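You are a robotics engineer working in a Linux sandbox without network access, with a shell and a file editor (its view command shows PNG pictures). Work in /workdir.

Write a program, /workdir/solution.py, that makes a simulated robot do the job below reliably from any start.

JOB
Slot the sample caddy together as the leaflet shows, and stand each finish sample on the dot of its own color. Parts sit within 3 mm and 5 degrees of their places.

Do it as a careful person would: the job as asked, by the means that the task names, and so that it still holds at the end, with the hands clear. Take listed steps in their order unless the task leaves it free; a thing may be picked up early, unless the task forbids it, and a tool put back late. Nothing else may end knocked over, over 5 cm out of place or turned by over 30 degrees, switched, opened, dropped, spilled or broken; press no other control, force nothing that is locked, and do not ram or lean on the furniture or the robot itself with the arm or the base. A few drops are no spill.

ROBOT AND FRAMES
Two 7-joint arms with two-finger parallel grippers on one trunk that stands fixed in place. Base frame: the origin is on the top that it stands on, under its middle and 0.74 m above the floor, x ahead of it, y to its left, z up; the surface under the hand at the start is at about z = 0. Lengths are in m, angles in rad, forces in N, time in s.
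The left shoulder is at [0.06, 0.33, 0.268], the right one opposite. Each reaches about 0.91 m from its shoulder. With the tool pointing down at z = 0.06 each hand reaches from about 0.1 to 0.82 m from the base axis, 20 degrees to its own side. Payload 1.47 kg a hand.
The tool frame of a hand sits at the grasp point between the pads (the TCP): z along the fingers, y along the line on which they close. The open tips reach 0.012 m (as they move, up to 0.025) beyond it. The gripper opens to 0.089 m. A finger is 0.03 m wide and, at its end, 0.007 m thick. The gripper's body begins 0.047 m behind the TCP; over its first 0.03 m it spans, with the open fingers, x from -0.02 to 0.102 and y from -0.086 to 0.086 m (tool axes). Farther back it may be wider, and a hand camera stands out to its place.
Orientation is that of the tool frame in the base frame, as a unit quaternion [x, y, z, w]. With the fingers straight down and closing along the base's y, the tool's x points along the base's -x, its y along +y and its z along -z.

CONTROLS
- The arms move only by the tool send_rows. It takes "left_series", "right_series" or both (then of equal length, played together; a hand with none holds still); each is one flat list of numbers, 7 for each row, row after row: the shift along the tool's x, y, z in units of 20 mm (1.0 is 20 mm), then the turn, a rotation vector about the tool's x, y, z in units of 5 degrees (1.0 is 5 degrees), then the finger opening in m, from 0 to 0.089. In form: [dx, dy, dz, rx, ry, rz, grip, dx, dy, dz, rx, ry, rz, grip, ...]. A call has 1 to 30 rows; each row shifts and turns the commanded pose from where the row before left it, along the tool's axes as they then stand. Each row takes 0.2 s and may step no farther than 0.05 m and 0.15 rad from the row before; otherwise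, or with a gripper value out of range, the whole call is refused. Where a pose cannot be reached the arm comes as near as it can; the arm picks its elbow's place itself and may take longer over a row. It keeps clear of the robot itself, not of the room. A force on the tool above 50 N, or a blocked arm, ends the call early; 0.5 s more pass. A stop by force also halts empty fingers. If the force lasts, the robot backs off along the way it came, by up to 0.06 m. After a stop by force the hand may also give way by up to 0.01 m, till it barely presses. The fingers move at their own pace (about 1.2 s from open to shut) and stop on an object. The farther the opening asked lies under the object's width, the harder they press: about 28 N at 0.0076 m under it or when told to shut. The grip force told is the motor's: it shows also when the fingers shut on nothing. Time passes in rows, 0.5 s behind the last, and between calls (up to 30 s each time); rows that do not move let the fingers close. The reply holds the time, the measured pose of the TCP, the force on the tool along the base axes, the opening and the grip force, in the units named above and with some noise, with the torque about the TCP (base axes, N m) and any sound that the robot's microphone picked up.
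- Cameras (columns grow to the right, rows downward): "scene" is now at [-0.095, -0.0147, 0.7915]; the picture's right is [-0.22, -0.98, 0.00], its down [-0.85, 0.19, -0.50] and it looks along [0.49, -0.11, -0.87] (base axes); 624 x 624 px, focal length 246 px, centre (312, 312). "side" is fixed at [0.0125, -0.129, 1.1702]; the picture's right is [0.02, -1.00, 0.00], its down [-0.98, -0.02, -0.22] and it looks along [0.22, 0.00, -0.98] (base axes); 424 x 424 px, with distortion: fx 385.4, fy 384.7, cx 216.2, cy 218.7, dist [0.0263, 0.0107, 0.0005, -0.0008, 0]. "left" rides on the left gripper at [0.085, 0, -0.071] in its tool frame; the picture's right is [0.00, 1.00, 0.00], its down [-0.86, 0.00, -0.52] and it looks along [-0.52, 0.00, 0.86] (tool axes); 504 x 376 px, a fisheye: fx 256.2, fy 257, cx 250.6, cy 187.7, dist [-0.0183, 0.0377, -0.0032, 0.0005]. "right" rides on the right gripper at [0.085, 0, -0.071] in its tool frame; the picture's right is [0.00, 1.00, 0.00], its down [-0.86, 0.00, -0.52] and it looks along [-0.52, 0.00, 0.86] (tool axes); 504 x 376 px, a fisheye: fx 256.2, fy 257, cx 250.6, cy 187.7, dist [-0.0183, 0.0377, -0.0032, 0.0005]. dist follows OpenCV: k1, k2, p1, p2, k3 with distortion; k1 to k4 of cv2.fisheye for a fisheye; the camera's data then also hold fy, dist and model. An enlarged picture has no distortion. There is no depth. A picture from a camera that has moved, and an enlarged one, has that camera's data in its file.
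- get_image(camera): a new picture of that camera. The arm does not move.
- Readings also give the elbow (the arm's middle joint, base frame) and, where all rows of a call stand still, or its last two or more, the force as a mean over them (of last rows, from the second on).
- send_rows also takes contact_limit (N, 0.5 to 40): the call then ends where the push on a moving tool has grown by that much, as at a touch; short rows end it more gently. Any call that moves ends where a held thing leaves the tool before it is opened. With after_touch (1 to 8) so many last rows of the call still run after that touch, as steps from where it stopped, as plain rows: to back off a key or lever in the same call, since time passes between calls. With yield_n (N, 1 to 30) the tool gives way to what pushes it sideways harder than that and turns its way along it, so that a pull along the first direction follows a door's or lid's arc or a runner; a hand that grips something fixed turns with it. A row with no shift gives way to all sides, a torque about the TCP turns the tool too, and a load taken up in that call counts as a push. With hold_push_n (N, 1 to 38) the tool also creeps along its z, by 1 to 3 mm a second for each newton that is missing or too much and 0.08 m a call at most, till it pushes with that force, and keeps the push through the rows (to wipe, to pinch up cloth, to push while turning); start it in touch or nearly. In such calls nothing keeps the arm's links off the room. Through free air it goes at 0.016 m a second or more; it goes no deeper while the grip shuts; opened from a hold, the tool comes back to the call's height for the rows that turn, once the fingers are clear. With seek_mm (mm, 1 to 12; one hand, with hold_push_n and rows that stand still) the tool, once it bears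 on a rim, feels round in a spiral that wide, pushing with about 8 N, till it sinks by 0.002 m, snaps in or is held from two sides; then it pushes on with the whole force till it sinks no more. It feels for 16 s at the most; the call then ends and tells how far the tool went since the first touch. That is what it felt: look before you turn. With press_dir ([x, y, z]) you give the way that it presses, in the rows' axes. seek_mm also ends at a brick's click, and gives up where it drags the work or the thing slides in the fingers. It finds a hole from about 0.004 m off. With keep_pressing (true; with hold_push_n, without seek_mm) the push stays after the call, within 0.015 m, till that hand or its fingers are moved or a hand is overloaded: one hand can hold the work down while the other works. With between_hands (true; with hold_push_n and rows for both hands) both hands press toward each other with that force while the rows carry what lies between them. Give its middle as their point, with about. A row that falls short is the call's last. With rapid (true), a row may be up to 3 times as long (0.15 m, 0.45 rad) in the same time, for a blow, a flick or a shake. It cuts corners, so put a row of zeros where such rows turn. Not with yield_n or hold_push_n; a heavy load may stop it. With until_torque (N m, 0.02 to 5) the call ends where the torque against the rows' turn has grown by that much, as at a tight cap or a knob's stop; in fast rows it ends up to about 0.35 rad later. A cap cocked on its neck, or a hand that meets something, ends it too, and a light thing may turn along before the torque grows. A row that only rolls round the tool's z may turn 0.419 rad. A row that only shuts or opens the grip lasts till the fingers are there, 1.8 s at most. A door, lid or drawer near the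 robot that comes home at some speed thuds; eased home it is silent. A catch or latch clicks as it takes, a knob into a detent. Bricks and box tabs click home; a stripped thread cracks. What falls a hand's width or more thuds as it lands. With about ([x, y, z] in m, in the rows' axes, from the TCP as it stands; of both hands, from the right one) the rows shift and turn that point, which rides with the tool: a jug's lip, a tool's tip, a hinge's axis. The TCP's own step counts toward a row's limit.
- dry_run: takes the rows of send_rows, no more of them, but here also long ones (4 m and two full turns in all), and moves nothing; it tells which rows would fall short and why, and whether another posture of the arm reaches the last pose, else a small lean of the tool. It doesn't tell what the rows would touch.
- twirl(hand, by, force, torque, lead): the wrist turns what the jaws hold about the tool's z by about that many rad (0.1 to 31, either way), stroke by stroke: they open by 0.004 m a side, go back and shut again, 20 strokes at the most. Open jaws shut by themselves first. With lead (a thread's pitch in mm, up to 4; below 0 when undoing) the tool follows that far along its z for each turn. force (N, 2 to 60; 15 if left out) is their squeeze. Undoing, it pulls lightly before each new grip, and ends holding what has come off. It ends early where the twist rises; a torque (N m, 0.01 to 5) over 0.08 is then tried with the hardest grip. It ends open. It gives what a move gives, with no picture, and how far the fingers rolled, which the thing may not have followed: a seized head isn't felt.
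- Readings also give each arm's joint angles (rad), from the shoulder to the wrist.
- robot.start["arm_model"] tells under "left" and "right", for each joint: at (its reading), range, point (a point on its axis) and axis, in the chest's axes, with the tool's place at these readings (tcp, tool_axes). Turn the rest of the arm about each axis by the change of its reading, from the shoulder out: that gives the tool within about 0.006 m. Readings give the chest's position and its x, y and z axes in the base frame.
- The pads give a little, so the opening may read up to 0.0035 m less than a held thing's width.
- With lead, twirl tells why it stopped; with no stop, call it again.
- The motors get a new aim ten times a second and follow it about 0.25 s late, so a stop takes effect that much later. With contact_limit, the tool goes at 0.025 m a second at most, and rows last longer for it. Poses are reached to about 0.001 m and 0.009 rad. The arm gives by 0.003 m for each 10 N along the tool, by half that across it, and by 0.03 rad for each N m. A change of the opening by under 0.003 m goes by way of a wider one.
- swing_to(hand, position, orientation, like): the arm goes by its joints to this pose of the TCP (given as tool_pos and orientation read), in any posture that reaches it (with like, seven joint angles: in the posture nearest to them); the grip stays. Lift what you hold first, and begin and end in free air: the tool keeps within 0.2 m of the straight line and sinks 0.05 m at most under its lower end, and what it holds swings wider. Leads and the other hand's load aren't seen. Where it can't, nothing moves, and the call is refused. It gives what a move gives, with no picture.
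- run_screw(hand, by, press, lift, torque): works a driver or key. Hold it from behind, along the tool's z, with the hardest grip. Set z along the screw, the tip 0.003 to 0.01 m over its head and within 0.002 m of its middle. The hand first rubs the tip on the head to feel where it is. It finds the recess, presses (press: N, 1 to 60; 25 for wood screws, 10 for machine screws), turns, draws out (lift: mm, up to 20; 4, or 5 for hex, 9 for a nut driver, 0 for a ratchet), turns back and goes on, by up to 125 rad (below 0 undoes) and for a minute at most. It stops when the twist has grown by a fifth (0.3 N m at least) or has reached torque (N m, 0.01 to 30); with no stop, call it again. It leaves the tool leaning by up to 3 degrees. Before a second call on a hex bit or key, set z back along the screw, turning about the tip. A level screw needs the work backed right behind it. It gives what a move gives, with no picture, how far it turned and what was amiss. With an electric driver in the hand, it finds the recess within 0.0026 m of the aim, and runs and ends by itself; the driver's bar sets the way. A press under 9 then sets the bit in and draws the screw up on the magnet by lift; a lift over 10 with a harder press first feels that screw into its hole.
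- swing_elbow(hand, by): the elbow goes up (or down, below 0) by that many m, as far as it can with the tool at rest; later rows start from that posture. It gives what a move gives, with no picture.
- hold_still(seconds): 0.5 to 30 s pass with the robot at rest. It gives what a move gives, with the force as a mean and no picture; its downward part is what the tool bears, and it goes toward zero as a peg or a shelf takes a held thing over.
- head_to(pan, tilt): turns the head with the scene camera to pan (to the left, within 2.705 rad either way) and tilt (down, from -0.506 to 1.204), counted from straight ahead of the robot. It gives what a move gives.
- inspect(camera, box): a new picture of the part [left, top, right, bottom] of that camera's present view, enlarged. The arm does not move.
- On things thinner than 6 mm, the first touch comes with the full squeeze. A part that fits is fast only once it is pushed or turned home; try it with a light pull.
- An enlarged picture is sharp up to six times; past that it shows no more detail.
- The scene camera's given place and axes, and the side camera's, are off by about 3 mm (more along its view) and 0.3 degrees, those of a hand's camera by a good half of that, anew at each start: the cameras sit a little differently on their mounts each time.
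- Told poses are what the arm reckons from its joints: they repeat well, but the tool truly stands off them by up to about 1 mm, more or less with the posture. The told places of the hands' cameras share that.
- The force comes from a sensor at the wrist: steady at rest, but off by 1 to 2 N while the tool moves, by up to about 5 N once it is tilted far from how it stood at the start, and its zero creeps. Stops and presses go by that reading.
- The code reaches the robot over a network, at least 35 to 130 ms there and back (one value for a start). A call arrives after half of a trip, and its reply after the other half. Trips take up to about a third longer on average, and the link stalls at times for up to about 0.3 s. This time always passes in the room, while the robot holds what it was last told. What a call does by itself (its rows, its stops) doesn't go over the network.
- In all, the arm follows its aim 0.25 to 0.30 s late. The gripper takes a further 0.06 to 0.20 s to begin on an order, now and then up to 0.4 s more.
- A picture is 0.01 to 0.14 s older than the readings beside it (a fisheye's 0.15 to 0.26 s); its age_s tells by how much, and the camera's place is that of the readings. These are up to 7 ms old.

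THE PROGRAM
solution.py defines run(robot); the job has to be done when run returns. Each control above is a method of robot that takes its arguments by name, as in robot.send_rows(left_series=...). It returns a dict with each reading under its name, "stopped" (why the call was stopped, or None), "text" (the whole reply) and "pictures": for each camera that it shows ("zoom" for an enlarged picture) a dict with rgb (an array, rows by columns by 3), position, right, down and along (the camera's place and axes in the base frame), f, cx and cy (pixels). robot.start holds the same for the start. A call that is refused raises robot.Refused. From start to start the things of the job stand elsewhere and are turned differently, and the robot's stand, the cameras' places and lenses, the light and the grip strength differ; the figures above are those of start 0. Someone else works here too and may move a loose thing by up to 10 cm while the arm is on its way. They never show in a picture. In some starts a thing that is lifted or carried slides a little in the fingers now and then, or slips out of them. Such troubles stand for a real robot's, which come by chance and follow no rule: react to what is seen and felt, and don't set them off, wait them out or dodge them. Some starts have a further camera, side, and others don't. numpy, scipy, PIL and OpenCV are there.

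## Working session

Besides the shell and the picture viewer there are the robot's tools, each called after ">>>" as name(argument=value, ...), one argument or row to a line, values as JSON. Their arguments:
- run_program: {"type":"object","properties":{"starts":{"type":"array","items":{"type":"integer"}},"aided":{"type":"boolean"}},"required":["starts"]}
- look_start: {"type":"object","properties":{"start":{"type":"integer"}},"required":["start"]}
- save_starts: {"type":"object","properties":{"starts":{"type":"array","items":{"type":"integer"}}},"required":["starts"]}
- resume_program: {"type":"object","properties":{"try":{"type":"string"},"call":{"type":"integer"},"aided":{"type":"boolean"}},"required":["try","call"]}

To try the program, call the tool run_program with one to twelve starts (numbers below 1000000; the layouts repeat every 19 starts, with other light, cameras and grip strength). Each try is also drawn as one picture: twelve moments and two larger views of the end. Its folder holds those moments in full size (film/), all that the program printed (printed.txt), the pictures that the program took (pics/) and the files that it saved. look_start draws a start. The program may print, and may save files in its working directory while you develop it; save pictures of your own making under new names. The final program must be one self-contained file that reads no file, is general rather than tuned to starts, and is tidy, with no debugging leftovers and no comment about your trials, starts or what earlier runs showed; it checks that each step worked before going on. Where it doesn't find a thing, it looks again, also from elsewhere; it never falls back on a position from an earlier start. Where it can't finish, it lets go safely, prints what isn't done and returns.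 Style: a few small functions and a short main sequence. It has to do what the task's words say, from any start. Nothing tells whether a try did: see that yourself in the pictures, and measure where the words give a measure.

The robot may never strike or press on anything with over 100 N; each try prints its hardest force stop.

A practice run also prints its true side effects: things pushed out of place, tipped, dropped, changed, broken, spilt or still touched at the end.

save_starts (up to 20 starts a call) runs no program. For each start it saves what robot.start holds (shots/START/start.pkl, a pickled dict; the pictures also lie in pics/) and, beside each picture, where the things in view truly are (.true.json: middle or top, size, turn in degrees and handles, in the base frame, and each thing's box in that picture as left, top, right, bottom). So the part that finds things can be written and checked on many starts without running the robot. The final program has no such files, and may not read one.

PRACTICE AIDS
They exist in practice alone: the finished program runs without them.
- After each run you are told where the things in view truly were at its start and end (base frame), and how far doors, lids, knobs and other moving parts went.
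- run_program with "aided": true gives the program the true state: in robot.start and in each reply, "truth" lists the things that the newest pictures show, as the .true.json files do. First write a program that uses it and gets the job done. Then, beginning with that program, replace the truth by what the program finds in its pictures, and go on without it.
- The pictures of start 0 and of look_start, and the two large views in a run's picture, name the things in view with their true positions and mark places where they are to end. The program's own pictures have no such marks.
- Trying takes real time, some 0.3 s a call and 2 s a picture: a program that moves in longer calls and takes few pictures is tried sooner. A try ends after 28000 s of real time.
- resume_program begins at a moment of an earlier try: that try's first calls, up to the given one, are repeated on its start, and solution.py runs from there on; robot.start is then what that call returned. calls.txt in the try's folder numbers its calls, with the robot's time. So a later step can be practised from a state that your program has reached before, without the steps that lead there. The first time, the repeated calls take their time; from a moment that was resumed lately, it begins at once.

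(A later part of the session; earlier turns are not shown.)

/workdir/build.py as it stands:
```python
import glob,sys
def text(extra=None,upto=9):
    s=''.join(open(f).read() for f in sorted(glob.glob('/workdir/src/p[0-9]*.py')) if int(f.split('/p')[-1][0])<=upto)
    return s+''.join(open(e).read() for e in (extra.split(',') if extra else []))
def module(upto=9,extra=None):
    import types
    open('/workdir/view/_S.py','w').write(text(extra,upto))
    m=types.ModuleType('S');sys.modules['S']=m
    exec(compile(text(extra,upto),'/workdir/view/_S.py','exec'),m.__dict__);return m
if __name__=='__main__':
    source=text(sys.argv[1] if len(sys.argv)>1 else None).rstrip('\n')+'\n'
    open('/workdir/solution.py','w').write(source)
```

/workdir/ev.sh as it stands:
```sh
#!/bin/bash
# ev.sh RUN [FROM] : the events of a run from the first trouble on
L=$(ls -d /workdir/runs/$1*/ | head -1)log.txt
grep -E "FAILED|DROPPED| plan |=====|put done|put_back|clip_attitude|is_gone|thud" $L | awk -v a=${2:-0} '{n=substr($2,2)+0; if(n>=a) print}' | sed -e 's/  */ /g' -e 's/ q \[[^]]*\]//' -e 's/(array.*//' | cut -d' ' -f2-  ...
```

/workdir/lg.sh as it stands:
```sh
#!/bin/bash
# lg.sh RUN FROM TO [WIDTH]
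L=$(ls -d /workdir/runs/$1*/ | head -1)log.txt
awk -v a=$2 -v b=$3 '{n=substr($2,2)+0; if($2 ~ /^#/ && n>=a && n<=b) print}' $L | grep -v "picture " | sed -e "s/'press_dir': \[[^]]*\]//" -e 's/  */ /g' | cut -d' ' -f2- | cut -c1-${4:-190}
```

View /workdir/runs/036_start137/film.png

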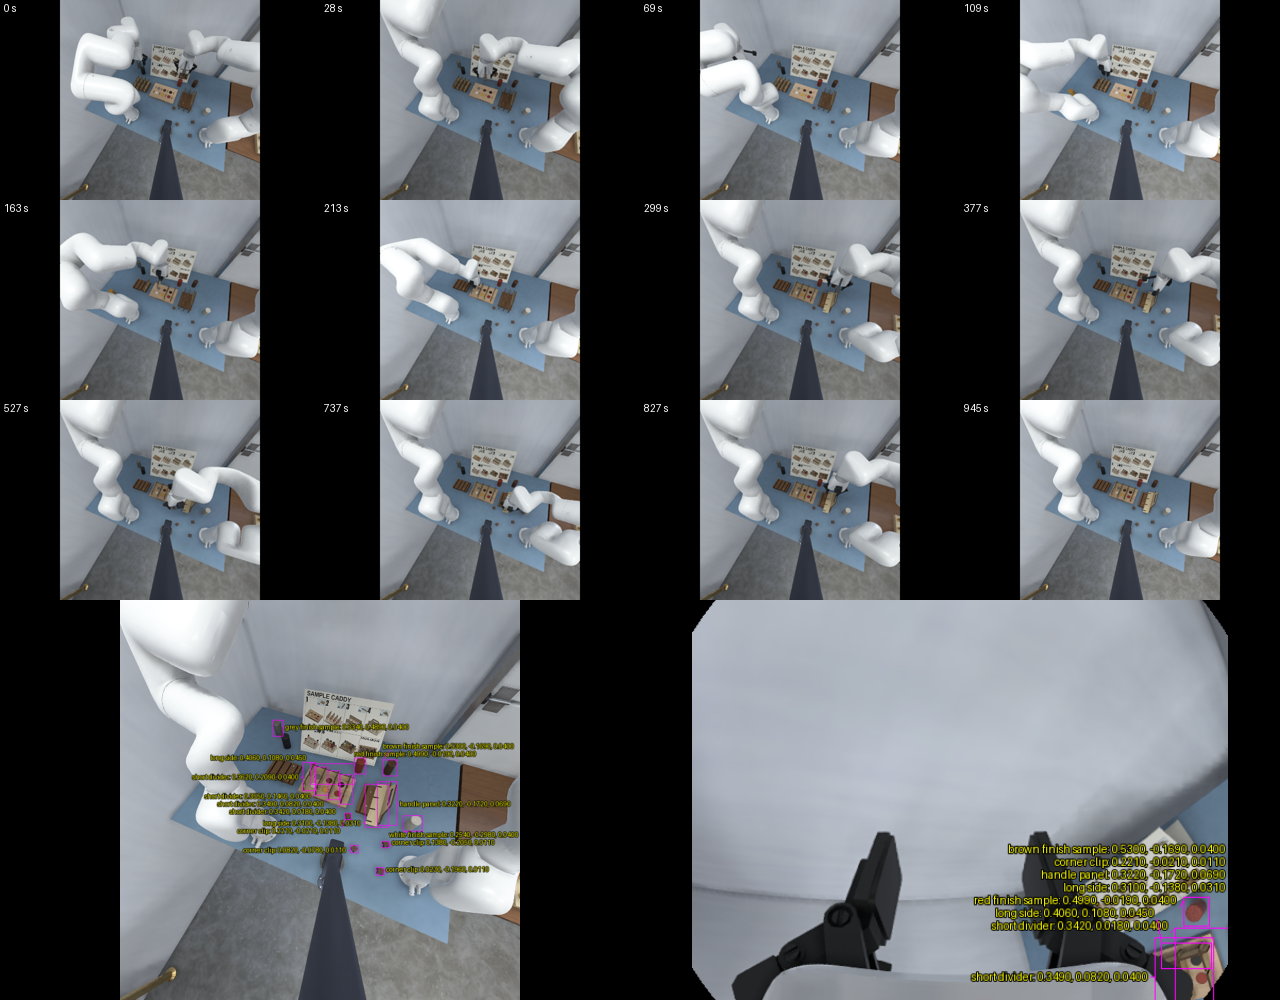

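```bash
cd /workdir; ./ev.sh 036_start137 170 | head -60; ./lg.sh 036_start137 176 232 170
```

```text
#172 ===== 5 long side
#172 plan long side at [ 327.09 -120.06 31. ] tipped 0 axis [0. 0. 1.] arm left grip [-74.57 0. 55.66 0. -25. 0. ] cost 11 
#183 put FAILED the long side has left the fingers
#183 plan long side at [ 328.04 -120.21 31.01] tipped 0 axis [-0. -0. 1.] arm left grip [-74.57 0. 55.66 0. -25. 0. ] cost 14 
#184 take FAILED the left arm did not arrive: stopped (left hand): the held thing left the tool; the commanded pose is now the measured one
#184 plan long side at [ 328.04 -120.21 31.01] tipped 0 axis [-0. -0. 1.] arm left grip [-74.57 0. 55.66 0. -25. 0. ] cost 14 
#188 take FAILED the long side is not where it was
#201 find_lost_board (FAILED-like) [ 309.75 -137.31 31.66] x [ 0.99 -0.1 -0. ] n [0.03 0.27 0.96]
#201 plan long side at [ 309.75 -137.31 31.66] tipped 1 axis [-0.1 -0.96 0.28] arm right grip [ 96. -13.82 28.97 73.95 0. 0. ] cost 16 
#211 take FAILED the right hand is held up on its way
#223 find_lost_board (FAILED-like) [ 309.91 -137.94 30.55] x [ 0.99 -0.1 -0. ] n [0.02 0.17 0.99]
#223 plan long side at [ 309.91 -137.94 30.55] tipped 1 axis [-0.1 -0.98 0.17] arm left grip [ 96. -16.64 27.87 80.22 -0. 0. ] cost 16 
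#229 take FAILED something is in the way of the long side
#242 find_lost_board (FAILED-like) [ 309.71 -137.7 30.71] x [-0.99 0.1 0. ] n [-0.01 -0.12 -0.99]
#242 plan long side at [ 309.71 -137.7 30.71] tipped 1 axis [-0.1 -0.99 0.12] arm right grip [ 96. -18.03 27.14 83.23 -0. 0. ] cost 15 
#246 take FAILED something is in the way of the long side
#258 find_lost_board (FAILED-like) [ 310. -137.79 31.35] x [ 0.99 -0.1 -0. ] n [0.02 0.19 0.98]
#258 plan long side at [ 310. -137.79 31.35] tipped 1 axis [-0.1 -0.98 0.19] arm right grip [-96. 16.04 28.15 -78.9 0. 0. ] cost 20 
#262 take FAILED the long side is not where it was
#274 find_lost_board (FAILED-like) [ 309.91 -137.49 30.97] x [ 0.99 -0.1 -0. ] n [0.02 0.14 0.99]
#274 plan long side at [ 309.91 -137.49 30.97] tipped 1 axis [-0.1 -0.98 0.14] arm right grip [ 96. -17.34 27.52 81.74 -0. -0. ] cost 21 
#278 take FAILED something is in the way of the long side
#290 find_lost_board (FAILED-like) [ 309.94 -136.99 31.97] x [ 0.99 -0.1 -0. ] n [0.03 0.3 0.95]
#290 plan long side at [ 309.94 -136.99 31.97] tipped 1 axis [-0.09 -0.95 0.3 ] arm right grip [-96. 13.23 29.14 -72.6 -0. -0. ] cost 28 
#294 take FAILED the long side is not where it was
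#306 find_lost_board (FAILED-like) [ 309.65 -137.42 31.66] x [ 0.99 -0.1 -0. ] n [0.03 0.27 0.96]
#306 plan long side at [ 309.65 -137.42 31.66] tipped 1 axis [-0.1 -0.96 0.27] arm left grip [-96. 13.96 28.93 -74.28 0. 0. ] cost 17 
#317 take FAILED the left hand is held up on its way
#330 find_lost_board FAILED the long side has fallen and is not found
#342 find_lost_board (FAILED-like) [ 309.51 -137.32 31.69] x [ 0.99 -0.1 -0. ] n [0.03 0.27 0.96]
#342 plan long side at [ 309.51 -137.32 31.69] tipped 1 axis [-0.1 -0.96 0.27] arm left grip [-96. 13.94 28.94 -74.23 0. 0. ] cost 24 
#347 take FAILED something is in the way of the long side
#360 find_lost_board (FAILED-like) [ 309.91 -138.09 31.13] x [ 0.99 -0.1 -0. ] n [0.02 0.19 0.98]
#360 plan long side at [ 309.91 -138.09 31.13] tipped 1 axis [-0.1 -0.98 0.19] arm right grip [-96. 16.14 28.1 -79.11 -0. -0. ] cost 27 
#364 take FAILED the long side is not where it was
#376 find_lost_board (FAILED-like) [ 310.34 -137.58 30.72] x [ 0.99 -0.1 -0.01] n [0.02 0.16 0.99]
#376 plan long side at [ 310.34 -137.58 30.72] tipped 1 axis [-0.1 -0.98 0.16] arm left grip [ 96. -16.95 27.72 80.88 -0. 0. ] cost 25 
#381 take FAILED something is in the way of the long side
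#394 find_lost_board (FAILED-like) [ 309.59 -137.72 31.75] x [-0.99 0.1 0. ] n [-0.03 -0.27 -0.96]
#394 plan long side at [ 309.59 -137.72 31.75] tipped 1 axis [-0.1 -0.96 0.27] arm left grip [-96. 13.96 28.93 -74.28 -0. -0. ] cost 25 
#399 take FAILED something is in the way of the long side
#412 find_lost_board (FAILED-like) [ 310.45 -138.12 29.02] x [ 0.99 -0.1 -0. ] n [0.01 0.1 1. ]
#412 plan long side at [ 310.45 -138.12 29.02] tipped 1 axis [-0.1 -0.99 0.1 ] arm left grip [-96. 18.62 26.79 -84.49 -0. -0. ] cost 11 
#417 take FAILED the long side is not where it was
#430 find_lost_board (FAILED-like) [ 309.36 -137.58 31.61] x [ 0.99 -0.1 0. ] n [0.03 0.27 0.96]
#430 plan long side at [ 309.36 -137.58 31.61] tipped 1 axis [-0.1 -0.96 0.27] arm right grip [ 96. -13.97 28.93 74.29 -0. -0. ] cost 16 
#440 take FAILED the right hand is held up on its way
#452 find_lost_board FAILED the long side has fallen and is not found
#464 find_lost_board (FAILED-like) [ 310.03 -137.33 31.17] x [ 0.99 -0.1 -0. ] n [0.02 0.18 0.98]
#464 plan long side at [ 310.03 -137.33 31.17] tipped 1 axis [-0.1 -0.98 0.18] arm right grip [-96. 16.4 27.99 -79.68 0. 0. ] cost 13 
#468 take FAILED the long side is not where it was
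#480 find_lost_board (FAILED-like) [ 309.87 -137.52 31.85] x [ 0.99 -0.1 -0. ] n [0.03 0.27 0.96]
#480 plan long side at [ 309.87 -137.52 31.85] tipped 1 axis [-0.1 -0.96 0.27] arm left grip [-96. 14.04 28.91 -74.46 -0. 0. ] cost 19 
#485 take FAILED something is in the way of the long side
#498 find_lost_board (FAILED-like) [ 310.02 -138.01 31.22] x [ 0.99 -0.1 -0. ] n [0.02 0.19 0.98]
#498 plan long side at [ 310.02 -138.01 31.22] tipped 1 axis [-0.1 -0.98 0.19] arm left grip [ 96. -16.04 28.15 78.9 -0. -0. ] cost 15 
#504 take FAILED something is in the way of the long side
#517 find_lost_board (FAILED-like) [ 309.72 -137.57 31.27] x [-0.99 0.1 0. ] n [-0.02 -0.16 -0.99]
#517 plan long side at [ 309.72 -137.57 31.27] tipped 1 axis [-0.1 -0.98 0.16] arm left grip [-96. 16.96 27.72 -80.9 -0. -0. ] cost 31 
#522 take FAILED the long side is not where it was
#176 refine track long side [ 327.99 -120.27 5.97 -0.02 0.04 -6.31] share 0.77 shown 0.70 close 0.78 moved [ 0.92 -0.12 -0.03 -0.02 0.04 -0.21]
#176 locate long side [ 328. -120.03 5.77 0.39 0.02 -6.28] share 0.76 shown 0.70 close 0.78 moved [ 0.91 0.12 -0.23 0.39 0.04 -0.19]
#176 search finish sample [491.83 241.79 -0. 0. 0. 0.26] share 0.40 shown 0.63
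#176 search corner clip [542.84 302.46 0. 0. 0. 31.89] share 0.51 shown 0.74
#177 send_rows left 274.9 [ 253.1 -111.4 226.1] F [-0.5, -0.3, 0.4] gap 0.0241 0.1 
#178 send_rows left 280.2 [ 253.8 -111.6 106.6] F [-0.3, -0.3, 0.6] gap 0.0241 0.1 {'contact_limit': 6} 
#180 refine track long side [ 328.05 -120.19 6.01 0.04 -0.01 -6.24] share 0.80 shown 0.83 close 0.77 moved [ 0.05 0.08 0.03 0.06 -0.05 0.07]
#180 locate long side [ 328.1 -120.15 5.86 0.17 -0.03 -6.21] share 0.81 shown 0.83 close 0.77 moved [ 0.1 0.13 -0.12 0.2 -0.06 0.09]
#181 send_rows left 283.9 [ 254.5 -111.3 61.7] F [-0.3, -0.1, 0.7] gap 0.0241 0.0 {'contact_limit': 6} 
#182 send_rows left 285.3 [ 253.4 -111.7 61.7] F [-0.2, -0.2, 0.7] gap 0.0059 27.4 
#183 send_rows left 287.1 [ 254.2 -111.9 225.8] F [-0.2, 0.1, 0.8] gap 0.0 22.8 
#183 put FAILED the long side has left the fingers
#183 put FAILED the long side has left the fingers
#183 put FAILED the long side has left the fingers
#183 put FAILED the long side has left the fingers
#183 plan long side at [ 328.04 -120.21 31.01] tipped 0 axis [-0. -0. 1.] arm left grip [-74.57 0. 55.66 0. -25. 0. ] q [ 0.95 -0.06 0.35 2.19 -0.5 0.91 -1.65] cost 14 
#184 swing_to left 288.0 [ 254.2 -112.1 226. ] F [-0.5, -0.2, 0.3] gap 0.0 22.3 stopped (left hand): the held thing left the tool; the commanded pose is now the measured 
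#184 take FAILED the left arm did not arrive: stopped (left hand): the held thing left the tool; the commanded pose is now the measured one
#184 plan long side at [ 328.04 -120.21 31.01] tipped 0 axis [-0. -0. 1.] arm left grip [-74.57 0. 55.66 0. -25. 0. ] q [ 1.33 -0.06 -0.02 2.19 -0.52 0.92 -1.63] cost 14 
#185 swing_to left 289.4 [ 254.2 -112.1 225.9] F [-0.2, -0.3, 0.6] gap 0.0 22.7 
#186 send_rows left 290.9 [265.2 -12.5 225.6] F [-0.2, -0.2, 0.3] gap 0.0241 0.0 
#188 refine track long side [ 326.99 -118.05 5.52 1.54 0.75 -6.83] share 0.18 shown 0.69 close 0.18 moved [-1.28 2.02 -0.49 1.46 0.84 -0.6 ]
#188 locate long side [ 341.09 -114.72 6.26 -7.67 -1.15 -6.08] share 0.17 shown 0.69 close 0.32 moved [12.37 6.86 0.25 -7.63 -1.56 0.15]
#188 search finish sample [492.45 242.85 -0. 0. 0. -0.44] share 0.40 shown 0.63
#188 search corner clip [ 423.32 -144.67 -0. -0. 0. 6.75] share 0.77 shown 0.47
#188 search finish sample [ 263.64 -133.62 24.13 -10.12 -65.61 -14.27] share 0.50 shown 0.71
#188 take FAILED the long side is not where it was
#189 swing_to left 297.0 [605.2 140.7 780.5] F [-1.9, 0.0, -0.3] gap 0.0241 0.0 
#190 swing_to right 299.4 [ 315.3 -119.6 269.7] F [0.1, 0.2, 0.3] gap 0.0889 0.1 
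#193 swing_to right 303.2 [ 315.5 -120.7 269.9] F [0.0, 0.2, 0.2] gap 0.0889 0.1 
#196 swing_to right 307.1 [ 315.2 -120.3 269.7] F [-0.1, 0.1, 0.3] gap 0.0889 0.0 
#199 swing_to right 310.9 [ 314.6 -119.4 269.7] F [0.0, 0.1, 0.1] gap 0.0889 0.1 
#201 locate long side [298.03 133.84 15.56 -1.5 0.4 84.14] share 0.46 shown 0.30 close 0.36 moved [13.62 0.36 -4.44 -0.78 1.18 0.52]
#201 locate long side [ 312.22 -113.34 24.3 72.9 -3.68 -5.06] share 0.94 shown 0.91 close 0.83 moved [-1.33 0.24 1.33 15.32 -0.65 1.14]
#201 locate long side [ 312.18 -113.41 24.75 73.89 -3.7 -5.02] share 0.94 shown 0.79 close 0.88 moved [ 0.69 1.96 2.75 14.63 0.1 -0.54]
#201 locate long side [ 312.14 -112.82 27.46 82.77 -4.2 -4.89] share 0.92 shown 0.68 close 0.81 moved [ 0.59 0.16 0.59 -29.87 -0.04 0.32]
#201 locate long side [ 312.16 -112.82 27.47 82.55 -4.19 -4.88] share 0.93 shown 0.69 close 0.81 moved [ 0.91 0.02 0.94 -29.64 -0.67 -0.69]
#201 find_lost_board (FAILED-like) [ 309.75 -137.31 31.66] x [ 0.99 -0.1 -0. ] n [0.03 0.27 0.96]
#201 plan long side at [ 309.75 -137.31 31.66] tipped 1 axis [-0.1 -0.96 0.28] arm right grip [ 96. -13.82 28.97 73.95 0. 0. ] q [ 0.93 -0.76 -0.01 2.77 -0. 1.13 1.02] co
#202 swing_to right 319.6 [ 214.3 -127.8 193.9] F [0.0, 0.1, 0.3] gap 0.0889 0.0 
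#203 send_rows right 320.9 [224.4 -27.6 194.3] F [-0.2, 0.2, 0.3] gap 0.0598 0.1 
#205 refine track long side [ 312.58 -113.6 25.29 -5.48 -105.05 140.7 ] share 0.95 shown 0.41 close 0.86 moved [-0.41 -0.48 0.29 0.44 -0.11 0.38]
#205 search finish sample [ -99.86 66.54 22.4 -76.01 -34.85 -106.63] share 0.42 shown 0.42
#206 send_rows right 326.3 [ 213.8 -127.8 194. ] F [-0.4, 0.0, 0.1] gap 0.0598 0.0 
#207 send_rows right 331.0 [ 214.6 -128. 91.2] F [-0.2, 0.1, 0.3] gap 0.0598 0.1 {'contact_limit': 6} 
#209 refine track long side [ 312.61 -113.81 24.98 -5.28 -106.12 139.41] share 0.93 shown 0.36 close 0.85 moved [-0.05 0.35 0.1 -1.04 0.13 -0.44]
#210 send_rows right 333.7 [ 215. -127.5 76.7] F [-0.3, -0.2, 1.5] gap 0.0598 0.0 {'contact_limit': 6} stopped in row 2 (right hand): touch 
#211 send_rows right 335.1 [ 213.7 -129.2 193.5] F [-0.1, 0.1, 0.3] gap 0.0598 0.1 
#211 take FAILED the right hand is held up on its way
#212 swing_to right 337.5 [ 223.2 -103. 270.1] F [-0.2, 0.1, 0.2] gap 0.0598 0.1 
#215 swing_to right 341.3 [ 222.5 -103.3 270. ] F [-0.1, 0.2, 0.3] gap 0.0598 0.0 
#218 swing_to right 345.1 [ 222.8 -103.9 269.8] F [-0.2, 0.2, 0.2] gap 0.0598 0.1 
#221 swing_to right 348.8 [ 223.1 -103.4 269.4] F [-0.3, 0.0, 0.2] gap 0.0598 0.0 
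#223 locate long side [297.87 134.05 15.31 2.13 0.65 83.83] share 0.30 shown 0.18 close 0.30 moved [13.81 0.55 -4.69 1.84 -0.85 0.22]
#223 locate long side [ 312.44 -113.44 26.3 80.14 -4.08 -4.94] share 0.94 shown 0.68 close 0.84 moved [ -0.93 0.06 1.67 -32.96 0.08 -0.38]
#223 locate long side [ 309.49 -141.77 50.92 9.35 171.84 46.33] share 0.34 shown 0.72 close 0.27 moved [ 1.67 -1.75 0.31 -2.8 -1.56 -0.15]
#223 locate long side [ 312.43 -113.39 26.55 81.86 -4.1 -4.96] share 0.92 shown 0.66 close 0.82 moved [ -0.81 1.2 1.46 -29.09 -0.41 -0.72]
#223 locate long side [ 312.45 -113.4 26.57 81.61 -4.04 -5.01] share 0.93 shown 0.62 close 0.82 moved [ -0.09 -0.79 1.93 -31.62 -0.06 1.23]
#223 find_lost_board (FAILED-like) [ 309.91 -137.94 30.55] x [ 0.99 -0.1 -0. ] n [0.02 0.17 0.99]
#223 plan long side at [ 309.91 -137.94 30.55] tipped 1 axis [-0.1 -0.98 0.17] arm left grip [ 96. -16.64 27.87 80.22 -0. 0. ] q [ 1.41 0.08 -0.17 2.05 0.02 1.02 1.13] co
#224 swing_to right 357.5 [ 605.3 -140.6 781.3] F [0.1, 0.0, 0.1] gap 0.0598 0.1 
#225 swing_to left 360.1 [535.2 -49.7 483. ] F [-0.7, 0.0, -0.1] gap 0.0241 0.1 
#226 swing_to left 362.4 [ 213.9 -127.8 194.4] F [0.0, -0.1, -0.4] gap 0.0241 0.0 
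#227 send_rows left 364.5 [225. -29.3 194.3] F [0.6, -0.5, 0.1] gap 0.0598 0.1 
#229 refine track long side [ 311.71 -113.79 25.94 -6.12 -106.04 139.82] share 0.90 shown 0.37 close 0.83 moved [0.68 0.42 0.36 5.84 0.15 0.56]
#229 take FAILED something is in the way of the long side
#230 swing_to left 371.0 [605.3 139.5 781.8] F [-1.8, -0.3, 0.4] gap 0.0598 0.0 
#231 swing_to right 373.5 [ 285.9 -119.1 270. ] F [0.0, 0.1, 0.2] gap 0.0598 0.0 
```

```bash
cd /workdir && cat t_y.py; OMP_NUM_THREADS=1 python3 t_y.py 036_start137 191 204 208 228 2>&1 | tail -3; ls runs/036_start137/film; cat src/p5_cell.py
```

```text
import build,dev,sys,glob,numpy as np
S=build.module()
ims=[]
for n in sys.argv[2:]:
    p,c=dev.look(S,glob.glob(f'runs/{sys.argv[1]}*/look_{int(n):04d}.pkl')[0])
    ims.append(dev.overlay(S,p,[],1))
dev.sheet(ims,'view/a.png',3)
    p,c=dev.look(S,glob.glob(f'runs/{sys.argv[1]}*/look_{int(n):04d}.pkl')[0])
                   ~~~~~~~~~~~~~~~~~~~~~~~~~~~~~~~~~~~~~~~~~~~~~~~~~~~~~~~^^^
IndexError: list index out of range
00_0s.png
01_28s.png
02_69s.png
03_109s.png
04_163s.png
05_213s.png
06_299s.png
07_377s.png
08_527s.png
09_737s.png
10_827s.png
11_945s.png


# ---------------------------------------------------------------- the work place and what is known of it

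HOVER, TRAVEL = 0.17, 0.145
DOWN = pose(ry=np.pi)
STANDING = [(SAMPLE, pose()[None]), (CLIP, pose(rz=np.arange(0, 90, 15) * DEG))]
FALLEN = [(SAMPLE, pose(rz=np.arange(0, 180, 10) * DEG) @ ATTITUDES[SAMPLE][1]),
          (SAMPLE, pose(z=0.036, rz=np.arange(0, 360, 15) * DEG) @ pose(ry=-68 * DEG) @ pose(z=-0.04))]


def floor(height):
    return boxes((-2000, 2000, -2000, 2000, -500, height / MM))


class Cell:
    """The two arms, the room around them, the caddy and the loose things on the bench."""

    def __init__(self, robot):
        self.robot = robot
        self.arms = [Arm(robot, hand) for hand in ("left", "right")]
        self.out = set(self.arms)
        self.walls, self.ground = boxes(), lattice(0, 0.5, -0.35, 0.35, 0.004)
        self.caddy, self.racks, self.loose = [], {}, []
        self.scene_mount, self.setbacks, self.rests = np.eye(4), 0, STANDING
        self.last_let_go = self.arms[0].tool[:3, 3]

    @property
    def base(self):
        return self.caddy[0]

    def things(self, but=None):
        return joined([thing.boxes for thing in self.caddy + self.loose if thing is not but] + list(self.racks.values()))

    def count(self, shape):
        return sum(thing.shape is shape for thing in self.loose)

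    def forget(self, thing):
        self.loose = [other for other in self.loose if other is not thing]

    def other(self, arm):
        return self.arms[arm is self.arms[0]]

    def room(self, arm, parked=True):
        """What the arm has to keep clear of, apart from the bench and the things on it."""
        other = self.other(arm)
        return self.walls + POST + other.boxes_at(other.waiting if parked else other.q, loaded=not parked)

    def obstacles(self, arm, but):
        return self.room(arm).grown(8 * MM) + floor(0) + self.things(but)

    def built(self):
        """The base and what is in it, as one shape."""
        solids = [solid.at(inv(self.base.T) @ thing.T) for thing in self.caddy for solid in thing.shape.solids]
        return Shape("caddy", solids, BASE.boxes, 3 * MM, marks=BASE.marks)

    # moving about

    def go(self, arm, q, height=TRAVEL):
        """Take an arm to the posture q; where it picks another posture on the way, plan anew from there."""
        for _ in range(8):
            if all(map(arm.swing, arm.route(q, self.room(arm, parked=False) + floor(TRAVEL), height)[:-1])):
                return arm.swing(q)
        raise Failed(f"the {arm.hand} arm does not keep to its way")

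    def park(self, arm, **height):
        if arm in self.out:
            self.go(arm, arm.waiting, **height)
            self.out.remove(arm)

    def travel(self, arm, q):
        if self.other(arm).holds_out is None:
            self.park(self.other(arm))
        self.out.add(arm)
        try:
            self.go(arm, q)
        except Failed:
            arm.dead_ends = np.vstack([arm.dead_ends, q])
            raise

    # looking

    def picture(self, data, mount=np.eye(4)):
        picture = Picture(data, mount)
        picture.screens = self.walls + POST + joined(arm.boxes_at(arm.q, loaded=False) for arm in self.arms)
        picture.mat = commonest_tone(picture, self.ground[::5, ::5], picture.screens + self.things())
        return picture

    def look(self, arm):
        arm.call("hold_still", seconds=0.5)
        return self.picture(self.robot.get_image(camera=arm.hand)["pictures"][arm.hand], arm.mount)

    def zoom(self, T):
        """An enlarged picture of the place T by the scene camera."""
        middle = np.clip(self.scene.project(T[:3, 3]), 60, self.scene.size - 60).astype(int)
        reply = self.robot.inspect(camera="scene", box=np.r_[middle - 60, middle + 60].tolist())
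        return self.picture(reply["pictures"]["zoom"], self.scene_mount)

    def view(self, picture, but=None):
        return picture, picture.screens + self.things(but)

    def find_room(self):
        """Find the bench and its walls, take the arms out of the way, and look again for all of it and the base."""
        self.caddy, self.racks, self.loose = [], {}, []
        for _ in range(2):
            self.walls = boxes()
            self.scene = self.picture(self.robot.get_image(camera="scene")["pictures"]["scene"])
            self.bench, self.ground, self.walls = find_bench(self.scene, self.scene.screens)
            for arm in self.arms:
                self.park(arm, height=min(0.24, arm.tool[2, 3] - 0.04))
        base = find_base(self.scene, self.scene.screens, self.bench, self.ground)
        if base.score < 0.4:
            raise Failed("the base is not in view")
        self.caddy = [Thing(BASE, base.T)]

    def look_round(self, arm, T):
        """Pictures of the place T from four sides."""
        above, pictures = T @ pose(z=0.24, rz=np.arange(8) * np.pi / 4) @ DOWN, []
        q, cost = arm.postures_for(above[:, None], arm.hand_boxes(arm.gap), self.room(arm))
        if np.isinf(cost.min()):
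            raise Failed(f"the {arm.hand} hand cannot get to where it could look")
        for roll in np.linspace(-2.4, 2.4, 4) * np.sign(-arm.q[6] or 1):
            self.travel(arm, np.r_[q[cost.argmin(), :6], roll])
            pictures.append(self.look(arm))
        return pictures

    def calibrate(self, arm):
        """Look at the base from all sides: that tells its pose and how the hand camera sits on its mount."""
        base, pictures = self.base, self.look_round(arm, self.base.T)
        views = [self.view(picture, but=base) for picture in pictures]
        seen = np.array([base_as_seen(view, base.T) for view in views])
        errors = seen[:, :3, 3].mean(0) - seen[:, :3, 3]
        rough = pose(*np.mean([error @ picture.T[:3, :3] for error, picture in zip(errors, pictures)], 0))
        for picture in pictures:
            picture.T = picture.T @ rough
        fit = refine(views, BASE, pose(*errors[0]) @ seen[0], doubt(5, 5, 0, 0, 0, 1), 3 * MM, doubt(2, 2, 2, 0.2, 0.2, 0.2))
        if fit.score < 0.75:
            raise Failed(f"the {arm.hand} hand camera does not see the base")
        base.T, arm.mount = fit.T, arm.mount @ rough @ fit.mount
        for picture in pictures:
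            picture.T = picture.T @ fit.mount
        return pictures

    def calibrate_scene(self, picture):
        """From its picture of the base, whose pose is known, tell how the scene camera sits on its mount."""
        T, view = self.base.T, self.view(picture, but=self.base)
        rough = pose(*((T - base_as_seen(view, T))[:3, 3] @ picture.T[:3, :3])[:2])
        picture.T = picture.T @ rough
        fit = refine([view], BASE, T, doubt(), 4 * MM, doubt(3, 3, 4, 0.3, 0.3, 0.3))
        if fit.score < 0.5:
            raise Failed("the scene camera does not see the base")
        self.scene_mount = self.scene_mount @ rough @ fit.mount

    def caddy_view(self, picture):
        held = joined(arm.load.boxes.at(arm.tool) for arm in self.arms if arm.load)
        return picture, picture.screens + held + joined(thing.boxes for thing in self.loose)

    def follow_caddy(self, picture):
        """Fit the caddy in a picture and note where it has been pushed to. Returns the pose as that picture has it."""
        T, shape, view = self.base.T, self.built(), self.caddy_view(picture)
        near = T @ grid(x=(0.008, 0.002), y=(0.008, 0.002), rz=(3 * DEG, DEG))
        fit = track([view], shape, T, near, doubt(2, 2, 0.5, 0.2, 0.2, 1))
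        if fit.share < 0.65:
            rests = pose(z=BASE_TOP, rz=heading(T) + np.arange(-30, 31, 3) * DEG)
            fits = search(*view, shape, rests, self.ground[norm(self.ground - T[:3, 3], axis=-1) < 0.12])
            fit = max([fit] + [other for other in fits if other.score > 0.65], key=lambda fit: fit.score)
        if fit.score < 0.55:
            raise Failed("the caddy is not seen well")
        for thing in self.caddy:
            thing.T = pose(*fit.T[:2, 3], BASE_TOP, rz=heading(fit.T)) @ inv(T) @ thing.T
        return fit.T

    def look_twice(self, arm, T):
        """Pictures of the place T by a hand camera and the scene camera, made to agree on the caddy, and its pose."""
        picture, close_up = self.look(arm), self.zoom(T)
        base = self.follow_caddy(picture) if apart(pose(*T[:2, 3]), self.base.T) < 0.13 else self.base.T
        fit = refine([self.caddy_view(close_up)], self.built(), base, doubt(), 4 * MM, doubt(2, 2, 1, 0.05, 0.05, 0.1))
        if fit.share > 0.6:
            close_up.T = close_up.T @ fit.mount
        return [picture, close_up], base

    def find_racks(self, pictures):
        """Look for the racks that are not known yet; the boards in them become loose things."""
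        for shape, boards in RACKS:
            if shape not in self.racks:
                rests = pose(rz=heading(self.bench) + np.arange(4) * np.pi / 2)
                fits = (fit for picture in pictures for fit in search(*self.view(picture), shape, rests, self.ground))
                if fit := next((fit for fit in fits if fit.share > 0.68 and fit.shown > 0.7), None):
                    T = refine([self.view(picture) for picture in pictures], shape, fit.T, doubt(2, 2, 0, 0, 0, 1), 2 * MM).T
                    self.racks[shape] = shape.boxes[:1].at(T)
                    self.loose += [Thing(board.shape, T @ board.T) for board in boards]

    def find_lost_board(self, shape, seats):
        """Look for a board about where a hand last let go, and farther off after setbacks."""
        near = self.last_let_go * [1, 1, 0] + [*RANDOM.normal(0, 0.008 * self.setbacks, 2), 0.03]
        views = [self.view(picture) for picture in self.look_round(self.arms[int(near[1] < 0)], pose(*near))]
        fit = find_board(views, shape, near, [self.base.T @ seat for seat in seats], self.caddy + self.loose)
        if fit.score < 0.65:
            raise Failed(f"the {shape.name} has fallen and is not found")
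        self.loose.insert(0, Thing(shape, fit.T))
        return self.loose[0]

    def discover(self, picture, shape, rests):
        """A sample or a wooden clip in the picture that is not known yet."""
        view = picture, picture.screens + self.things().grown(3 * MM)
        for fit in search(*view, shape, rests, self.ground[norm(self.ground - picture.eye, axis=-1) < 0.6]):
            color = disc_color(*view, Thing(shape, fit.T).top)
            is_likely = color[0] - color[2] > (0.34 if shape is CLIP else -np.inf)
            if is_likely and fit.share > 0.7 and fit.shown > 0.7 and stands_out(*view, shape, fit.T):
                return Thing(shape, fit.T, [color])

    def scan(self, picture):
        """Bring the list of samples and clips up to date with a picture."""
        self.loose = [thing for thing in self.loose if not is_gone(*self.view(picture, but=thing), thing)]
        for thing in self.loose:
            thing.colors.append(disc_color(*self.view(picture, but=thing), thing.top))
        for shape, rests in self.rests:
            while self.count(shape) < 12 and (thing := self.discover(picture, shape, rests)):
                self.loose.append(thing)

    def in_sight(self, picture, screens, spots):
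        """Which spots of the bench are near enough and wholly in view, with room for a thing on them."""
        seen = norm(spots - picture.eye, axis=1) < 0.55
        for offset in ((0, 0, 0.02), (0, 0, 0.08), (0.02, 0, 0), (-0.02, 0, 0), (0, 0.02, 0), (0, -0.02, 0)):
            seen[seen] = picture.sees(spots[seen] + offset, screens)
        return seen

    def lookouts(self, spots):
        """Arms and postures to look from, first those whose camera sees the most of the spots."""
        options = []
        for arm in self.arms:
            q, screens = RANDOM.permutation(arm.pool[arm.pool_tools[:, 2, 3] < 0.42])[:250], self.room(arm) + self.things()
            for posture in q[arm.room_left(q, self.room(arm) + floor(TRAVEL), TRAVEL) > 0.04]:
                count = self.in_sight(arm.sight(posture), screens + arm.boxes_at(posture), spots).sum()
                options.append((count / (6 + norm(posture - arm.q) + 3 * (arm not in self.out)), arm, posture))
        return [option[1:] for option in sorted(options, key=lambda option: -option[0])]

    def look_at(self, spots):
        for arm, posture in self.lookouts(spots)[:6]:
            with suppress(Failed):
                self.travel(arm, posture)
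                return self.look(arm)
        raise Failed("no arm gets to where it could look")

    def survey(self, done, pictures=()):
        """Look over the bench from one place after another until `done` is true."""
        spots = self.ground[7:-7:5, 7:-7:5].reshape(-1, 3)
        pictures, unseen = list(pictures), spots
        for looks in range(30):
            if done():
                return
            if looks > 12:
                self.rests = STANDING + FALLEN
            picture = pictures.pop() if pictures else self.look_at(unseen)
            self.find_racks([picture])
            self.scan(picture)
            seen = self.in_sight(*self.view(picture), unseen)
            unseen = unseen[~seen] if pictures or 0 < seen.mean() < 1 else spots
        raise Failed("not all parts are found")
```

```bash
cd /workdir && ls runs/036_start137 | grep look_ | sed 's/look_0*//;s/.pkl//' | tr '\n' ' ' | cut -c1-900; echo; OMP_NUM_THREADS=1 python3 t_y.py 036_start137 192 195 198 201 205 209 2>&1 | tail -3
```

```text
1 5 6 9 12 15 18 22 25 28 31 34 38 41 45 49 55 56 59 60 65 66 70 74 80 81 84 85 90 91 95 99 105 106 109 110 118 119 123 127 133 134 137 138 146 147 151 155 161 162 165 166 171 172 176 180 188 192 195 198 201 205 209 214 217 220 223 229 233 236 239 242 246 249 252 255 258 262 265 268 271 274 278 281 284 287 290 294 297 300 303 306 311 315 321 324 327 330 333 336 339 342 347 351 354 357 360 364 367 370 373 376 381 385 388 391 394 399 403 406 409 412 417 421 424 427 430 434 438 443 446 449 452 455 458 461 464 468 471 474 477 480 485 489 492 495 498 504 508 511 514 517 522 526 529 532 535 539 542 545 548 551 555 
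```

View /workdir/view/a.png

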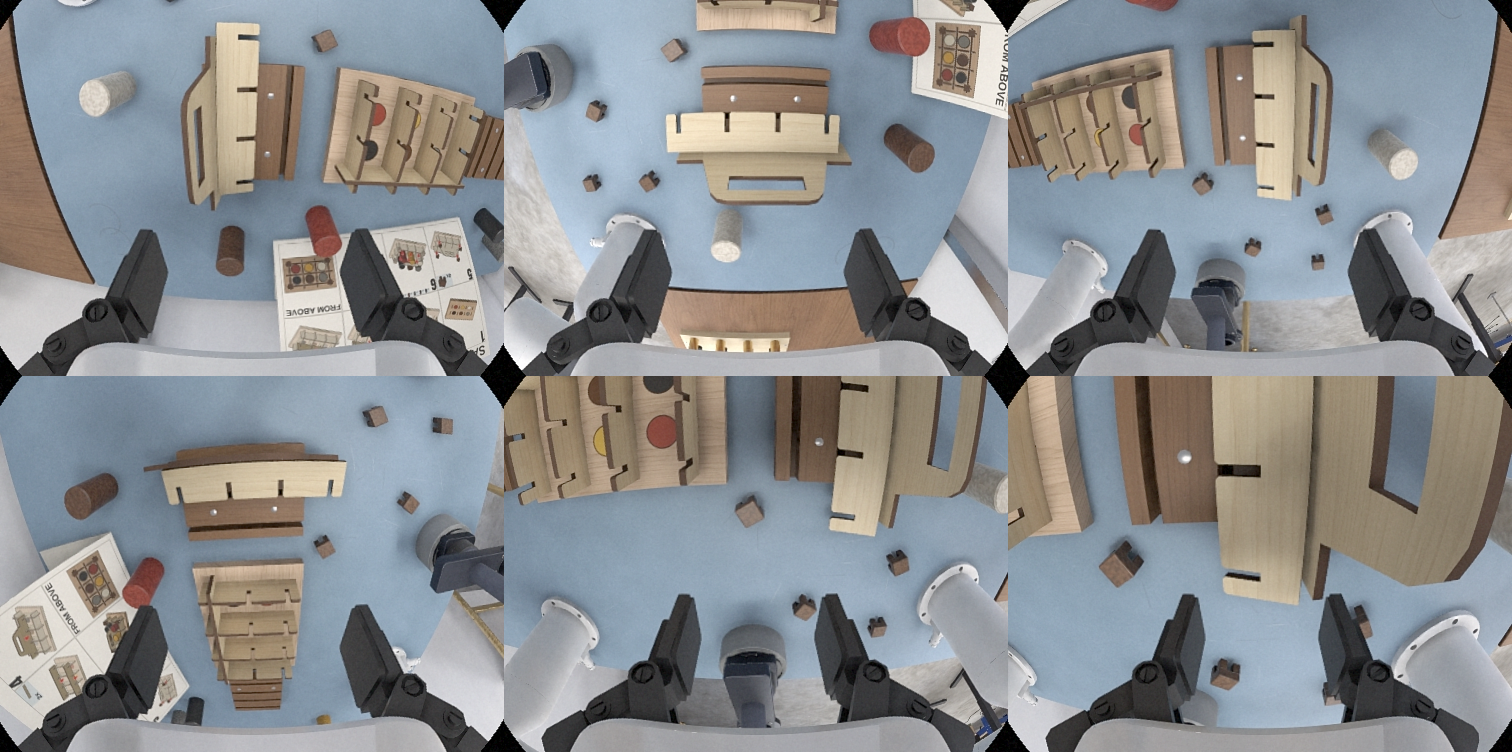

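```bash
cd /workdir && cat src/p4_bench.py
```

```text
# ---------------------------------------------------------------- finding the bench, the base and the parts

LEAFLET_LEAN = 30 * DEG


def lattice(x0, x1, y0, y1, step, z=0.0):
    return np.stack(np.broadcast_arrays(np.arange(x0, x1, step)[:, None], np.arange(y0, y1, step), z), -1)


def commonest_tone(picture, points, screens):
    """The color that most of the points in view have."""
    points = points.reshape(-1, 3)
    tones = picture.tones(picture.project(points[picture.sees(points, screens)]))
    tones = tones[::1 + len(tones) // 300]
    hues = tones - tones.mean(1, keepdims=True)
    alike = norm(hues[:, None] - hues, axis=-1) < 0.05
    return np.median(tones[alike[np.argmax(alike.sum(1))]], 0) if len(tones) else np.zeros(3)


def tint(picture, points):
    """The colors at the points, taken against the mat's: free of the camera's cast and exposure."""
    return picture.tones(picture.project(points)) - picture.mat


def off_mat(picture, points):
    change = tint(picture, points)
    light = change.mean(-1)
    return (norm(change - light[..., None], axis=-1) > 0.085) | (light < -0.7) | (light > 0.5)


def find_bench(picture, screens):
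    """The mat's pose, points all over it, and boxes for the walls around it and for the leaflet on it."""
    cells = lattice(-0.4, 1.2, -1.2, 1.2, 0.004)
    mat = picture.sees(cells.reshape(-1, 3), POST).reshape(cells.shape[:2]) & ~off_mat(picture, cells)
    pieces, _ = ndimage.label(ndimage.binary_opening(mat, np.ones((11, 11))))
    points = cells[(pieces > 0) & (np.bincount(pieces.ravel())[pieces] > 800)]
    if len(points) < 10000:
        raise Failed("the bench is not in view")
    middle, size, angle = cv2.minAreaRect(points[:, :2].astype(np.float32))
    T, (x, y) = pose(*middle, rz=((angle + 45) % 90 - 45) * DEG), np.sort(size) / 2
    cells = lattice(-x, x, -y, y, 0.004)
    points = apply(T, cells.reshape(-1, 3))
    covered = (off_mat(picture, points) & picture.sees(points, screens)).reshape(cells.shape[:2])
    pieces, _ = ndimage.label(ndimage.binary_opening(covered, np.ones((25, 25))))
    walls = boxes(*np.array([(x + 0.005, 2, -2, 2, 0, 2), (-2, 2, y + 0.005, 2, 0, 2), (-2, 2, -2, -y - 0.005, 0, 0.25)]) / MM)
    for piece in set(pieces[-5]) - {0}:
        foot = int(np.median(np.argmax(pieces == piece, 0)[pieces[-5] == piece]))
        edge = cells[foot + 5, pieces[foot + 5] == piece, 1] / MM
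        walls += boxes((-8, 300, edge.min() - 5, edge.max() + 5, -50, 315)).at(pose(cells[foot, 0, 0], ry=LEAFLET_LEAN))
    return T, points.reshape(cells.shape), walls.at(T)


def find_base(picture, screens, bench, ground):
    """The light, warm board of the base's size, fitted to its outline, slots and dots."""
    cells = ground + [0, 0, BASE_TOP]
    color = tint(picture, cells)
    wood = ((color[..., 0] - color[..., 2] > 0.55) & (color.mean(-1) > 0)).astype(np.float32)
    patch, turns, scores = lattice(-0.18, 0.181, -0.18, 0.181, 0.004), np.arange(-90, 90, 3) * DEG, []
    for turn in turns:
        beyond = (abs(apply(pose(rz=-turn), patch)[..., :2]) - BASE.boxes.size[0, :2]).max(-1)
        scores.append(cv2.filter2D(wood, -1, np.where(beyond < 0, 1.0, -1.0 * (beyond < 0.02))))
    turn, row, column = np.unravel_index(np.argmax(scores), np.shape(scores))
    poses = (pose(*cells[row, column], rz=heading(bench) + turns[turn])
             @ grid(x=(0.008, 0.002), y=(0.008, 0.002), rz=(3 * DEG, DEG)))
    return locate([(picture, screens)], BASE, poses, 3 * MM, doubt(5, 5, 0, 0, 0, 2))


def base_as_seen(view, T):
    """Where a picture whose camera may be well off its told place has the base, which is thought to be at T."""
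    return locate([view], BASE, T @ grid(x=(0.027, 0.003), y=(0.027, 0.003)), 2 * MM, doubt(5, 5, 0, 0, 0, 1)).T


def disc_color(picture, screens, T):
    """The color of a level disc at T, a dot or the top of a sample; NaN unless all of it is in view."""
    points = apply(T, lattice(-0.01, 0.011, -0.01, 0.011, 0.004).reshape(-1, 3))
    return np.median(tint(picture, points), 0) if picture.sees(points, screens).all() else np.full(3, np.nan)


def clip_attitude(picture, screens, clip):
    """A clip's pose as its upper face tells it: plain when upright, one notch on its side, a cross upside down."""
    sides = clip.top @ pose(rz=np.angle(((clip.T[0, :3] + 1j * clip.T[1, :3]) ** 4).sum()) / 4 + np.arange(4) * np.pi / 2)
    points = apply(sides, lattice(0.005, 0.0085, -0.007, 0.0075, 0.001).reshape(-1, 3))
    if not picture.sees(points.reshape(-1, 3), screens).all():
        return clip.T
    strips = tint(picture, points).reshape(4, 4, 15, 3)
    notched = norm(strips[:, :, 6:9].mean(2) - strips[:, :, [0, 14]].mean(2), axis=-1).max(1) > 0.28
    return pose(z=-clip.top[2, 3]) @ sides[notched.argmax()] @ ATTITUDES[CLIP][min(notched.sum(), 2)]


def is_gone(picture, screens, thing):
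    """Whether the picture shows mat where the thing should be."""
    points = apply(thing.T, core(thing.shape, 0.5))
    return np.mean(picture.sees(points, screens) & ~off_mat(picture, points)) > 0.7


def stands_out(picture, screens, shape, T):
    """Whether there is mostly mat around a thing at T, as far as known things do not hide it."""
    edges = moved(shape.edges, T)
    middle = apply(T, core(shape, 0))[0]
    outline = edges[facing(picture, edges)[1], 0]
    ring = outline + unit(outline - middle) * 0.012
    ring = ring[picture.sees(on_bench(picture, ring), screens)]
    return np.sum(~off_mat(picture, ring)) >= 0.45 * len(ring)


def on_bench(picture, points):
    """Where the rays to the points meet the bench."""
    return picture.eye + (points - picture.eye) * picture.eye[2] / (picture.eye[2] - points[:, 2:])


def search(picture, screens, shape, rests, ground):
    """A few fits of the shape, in one of the attitudes `rests`, to what is neither mat nor known."""
    inner = core(shape, 0.6)
    middle = apply(rests[0], inner).mean(0)
    spots = ground.reshape(-1, 3) + middle
    spots = spots[picture.shows(picture.project(spots)) & off_mat(picture, spots)]
    spots = spots[picture.sees(on_bench(picture, spots), screens) & picture.sees(spots, screens)]
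    poses, fits = (pose(*(spots - middle).T)[:, None] @ rests).reshape(-1, 4, 4), []
    poses = poses[off_mat(picture, apply(poses, inner)).mean(1) > 0.85]
    if len(poses):
        scores = edge_scores(picture, shape.edges[::1 + len(shape.edges) // 400], poses, 2.5 * MM)
        while len(fits) < 4 and scores.max() > 0:
            T = poses[np.argmax(scores)]
            scores[apart(poses, T) < 0.012] = -1
            spread = rest_doubt(Thing(shape, T), 4, 8 if shape in ATTITUDES else 1)
            fits.append(refine([(picture, screens)], shape, T, spread, 4 * MM))
    return sorted(fits, key=lambda fit: -fit.score)


def is_plywood(picture, points):
    """Which points show the face of a board: it is yellower than the base and the racks."""
    red, green, blue = np.moveaxis(tint(picture, points), -1, 0)
    return (red - green > 0.17) & (green - blue > red - green) & (green - blue < 1.8 * (red - green))


def without(picture, things):
    """The picture with these things painted out."""
    picture = copy.deepcopy(picture)
    for thing in things:
        outline = cv2.convexHull(picture.project(apply(thing.T, thing.shape.edges[:, 0])).astype(np.int32))
        cv2.fillConvexPoly(picture.rgb, outline, np.exp(picture.mat).tolist())
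    return picture


def swarm(pictures, shape, near, tilt):
    """The pose of a board that has fallen over by about `tilt` near a point.

    A swarm of random poses closes in on those that have plywood inside their outline and none outside."""
    def plywood(points):
        return sum(is_plywood(picture, points) for picture in pictures)

    rim, middle = shape.edges[shape.edges[:, 3, 1] > 0.9], pose(z=0.025)
    rim = moved(rim[::len(rim) // 40], inv(middle)) * [1, 0, 1]
    spots = near * [1, 1, 0] + RANDOM.uniform([-0.2, -0.2, 0], [0.2, 0.2, 0.1], (200000, 3))
    spots = spots[np.argsort(-plywood(spots))[:8000]]
    roll, pitch, yaw = RANDOM.normal([tilt, 0, 0], [0.1 + 0.4 * tilt, 0.3, 10], (len(spots), 3)).T
    poses = pose(*spots.T, rz=yaw) @ pose(ry=pitch) @ pose(rx=roll)
    for size in np.geomspace(12, 1.5, 14):
        inside, outside = (plywood(apply(poses, rim[:, 0] + way * size * MM * rim[:, 2])).mean(1) for way in (-1, 1))
        best = poses[np.argsort(outside / 2 - inside)[:60]]
        steps = RANDOM.normal(size=(60, 40, 6)) * doubt(*size * np.array([0.6, 0.6, 0.6, 1, 0.4, 0.4]))
        poses = (best[:, None] @ pose(*np.moveaxis(steps, -1, 0)) @ pose(ry=np.arange(40) * np.pi)).reshape(-1, 4, 4)
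    return best[0] @ inv(middle)


def find_board(views, shape, near, seats, known):
    """The best of a few fits of a board that has fallen near a point or into a seat, apart from the known things."""
    pictures = [without(picture, [thing for thing in known if thing.shape in BOARDS]) for picture, _ in views]
    along, spread = grid(x=(0.03, 0.002)), doubt(3, 3, 3, 3, 3, 3)
    poses = seats + [swarm(pictures, shape, near, tilt * DEG) for tilt in (0, 0, 90, 90)]
    fits = [locate(views, shape, T @ along, 2 * MM, spread) for T in poses]
    return max(fits, key=lambda fit: fit.closeness * (fit.score > 0.65))
```

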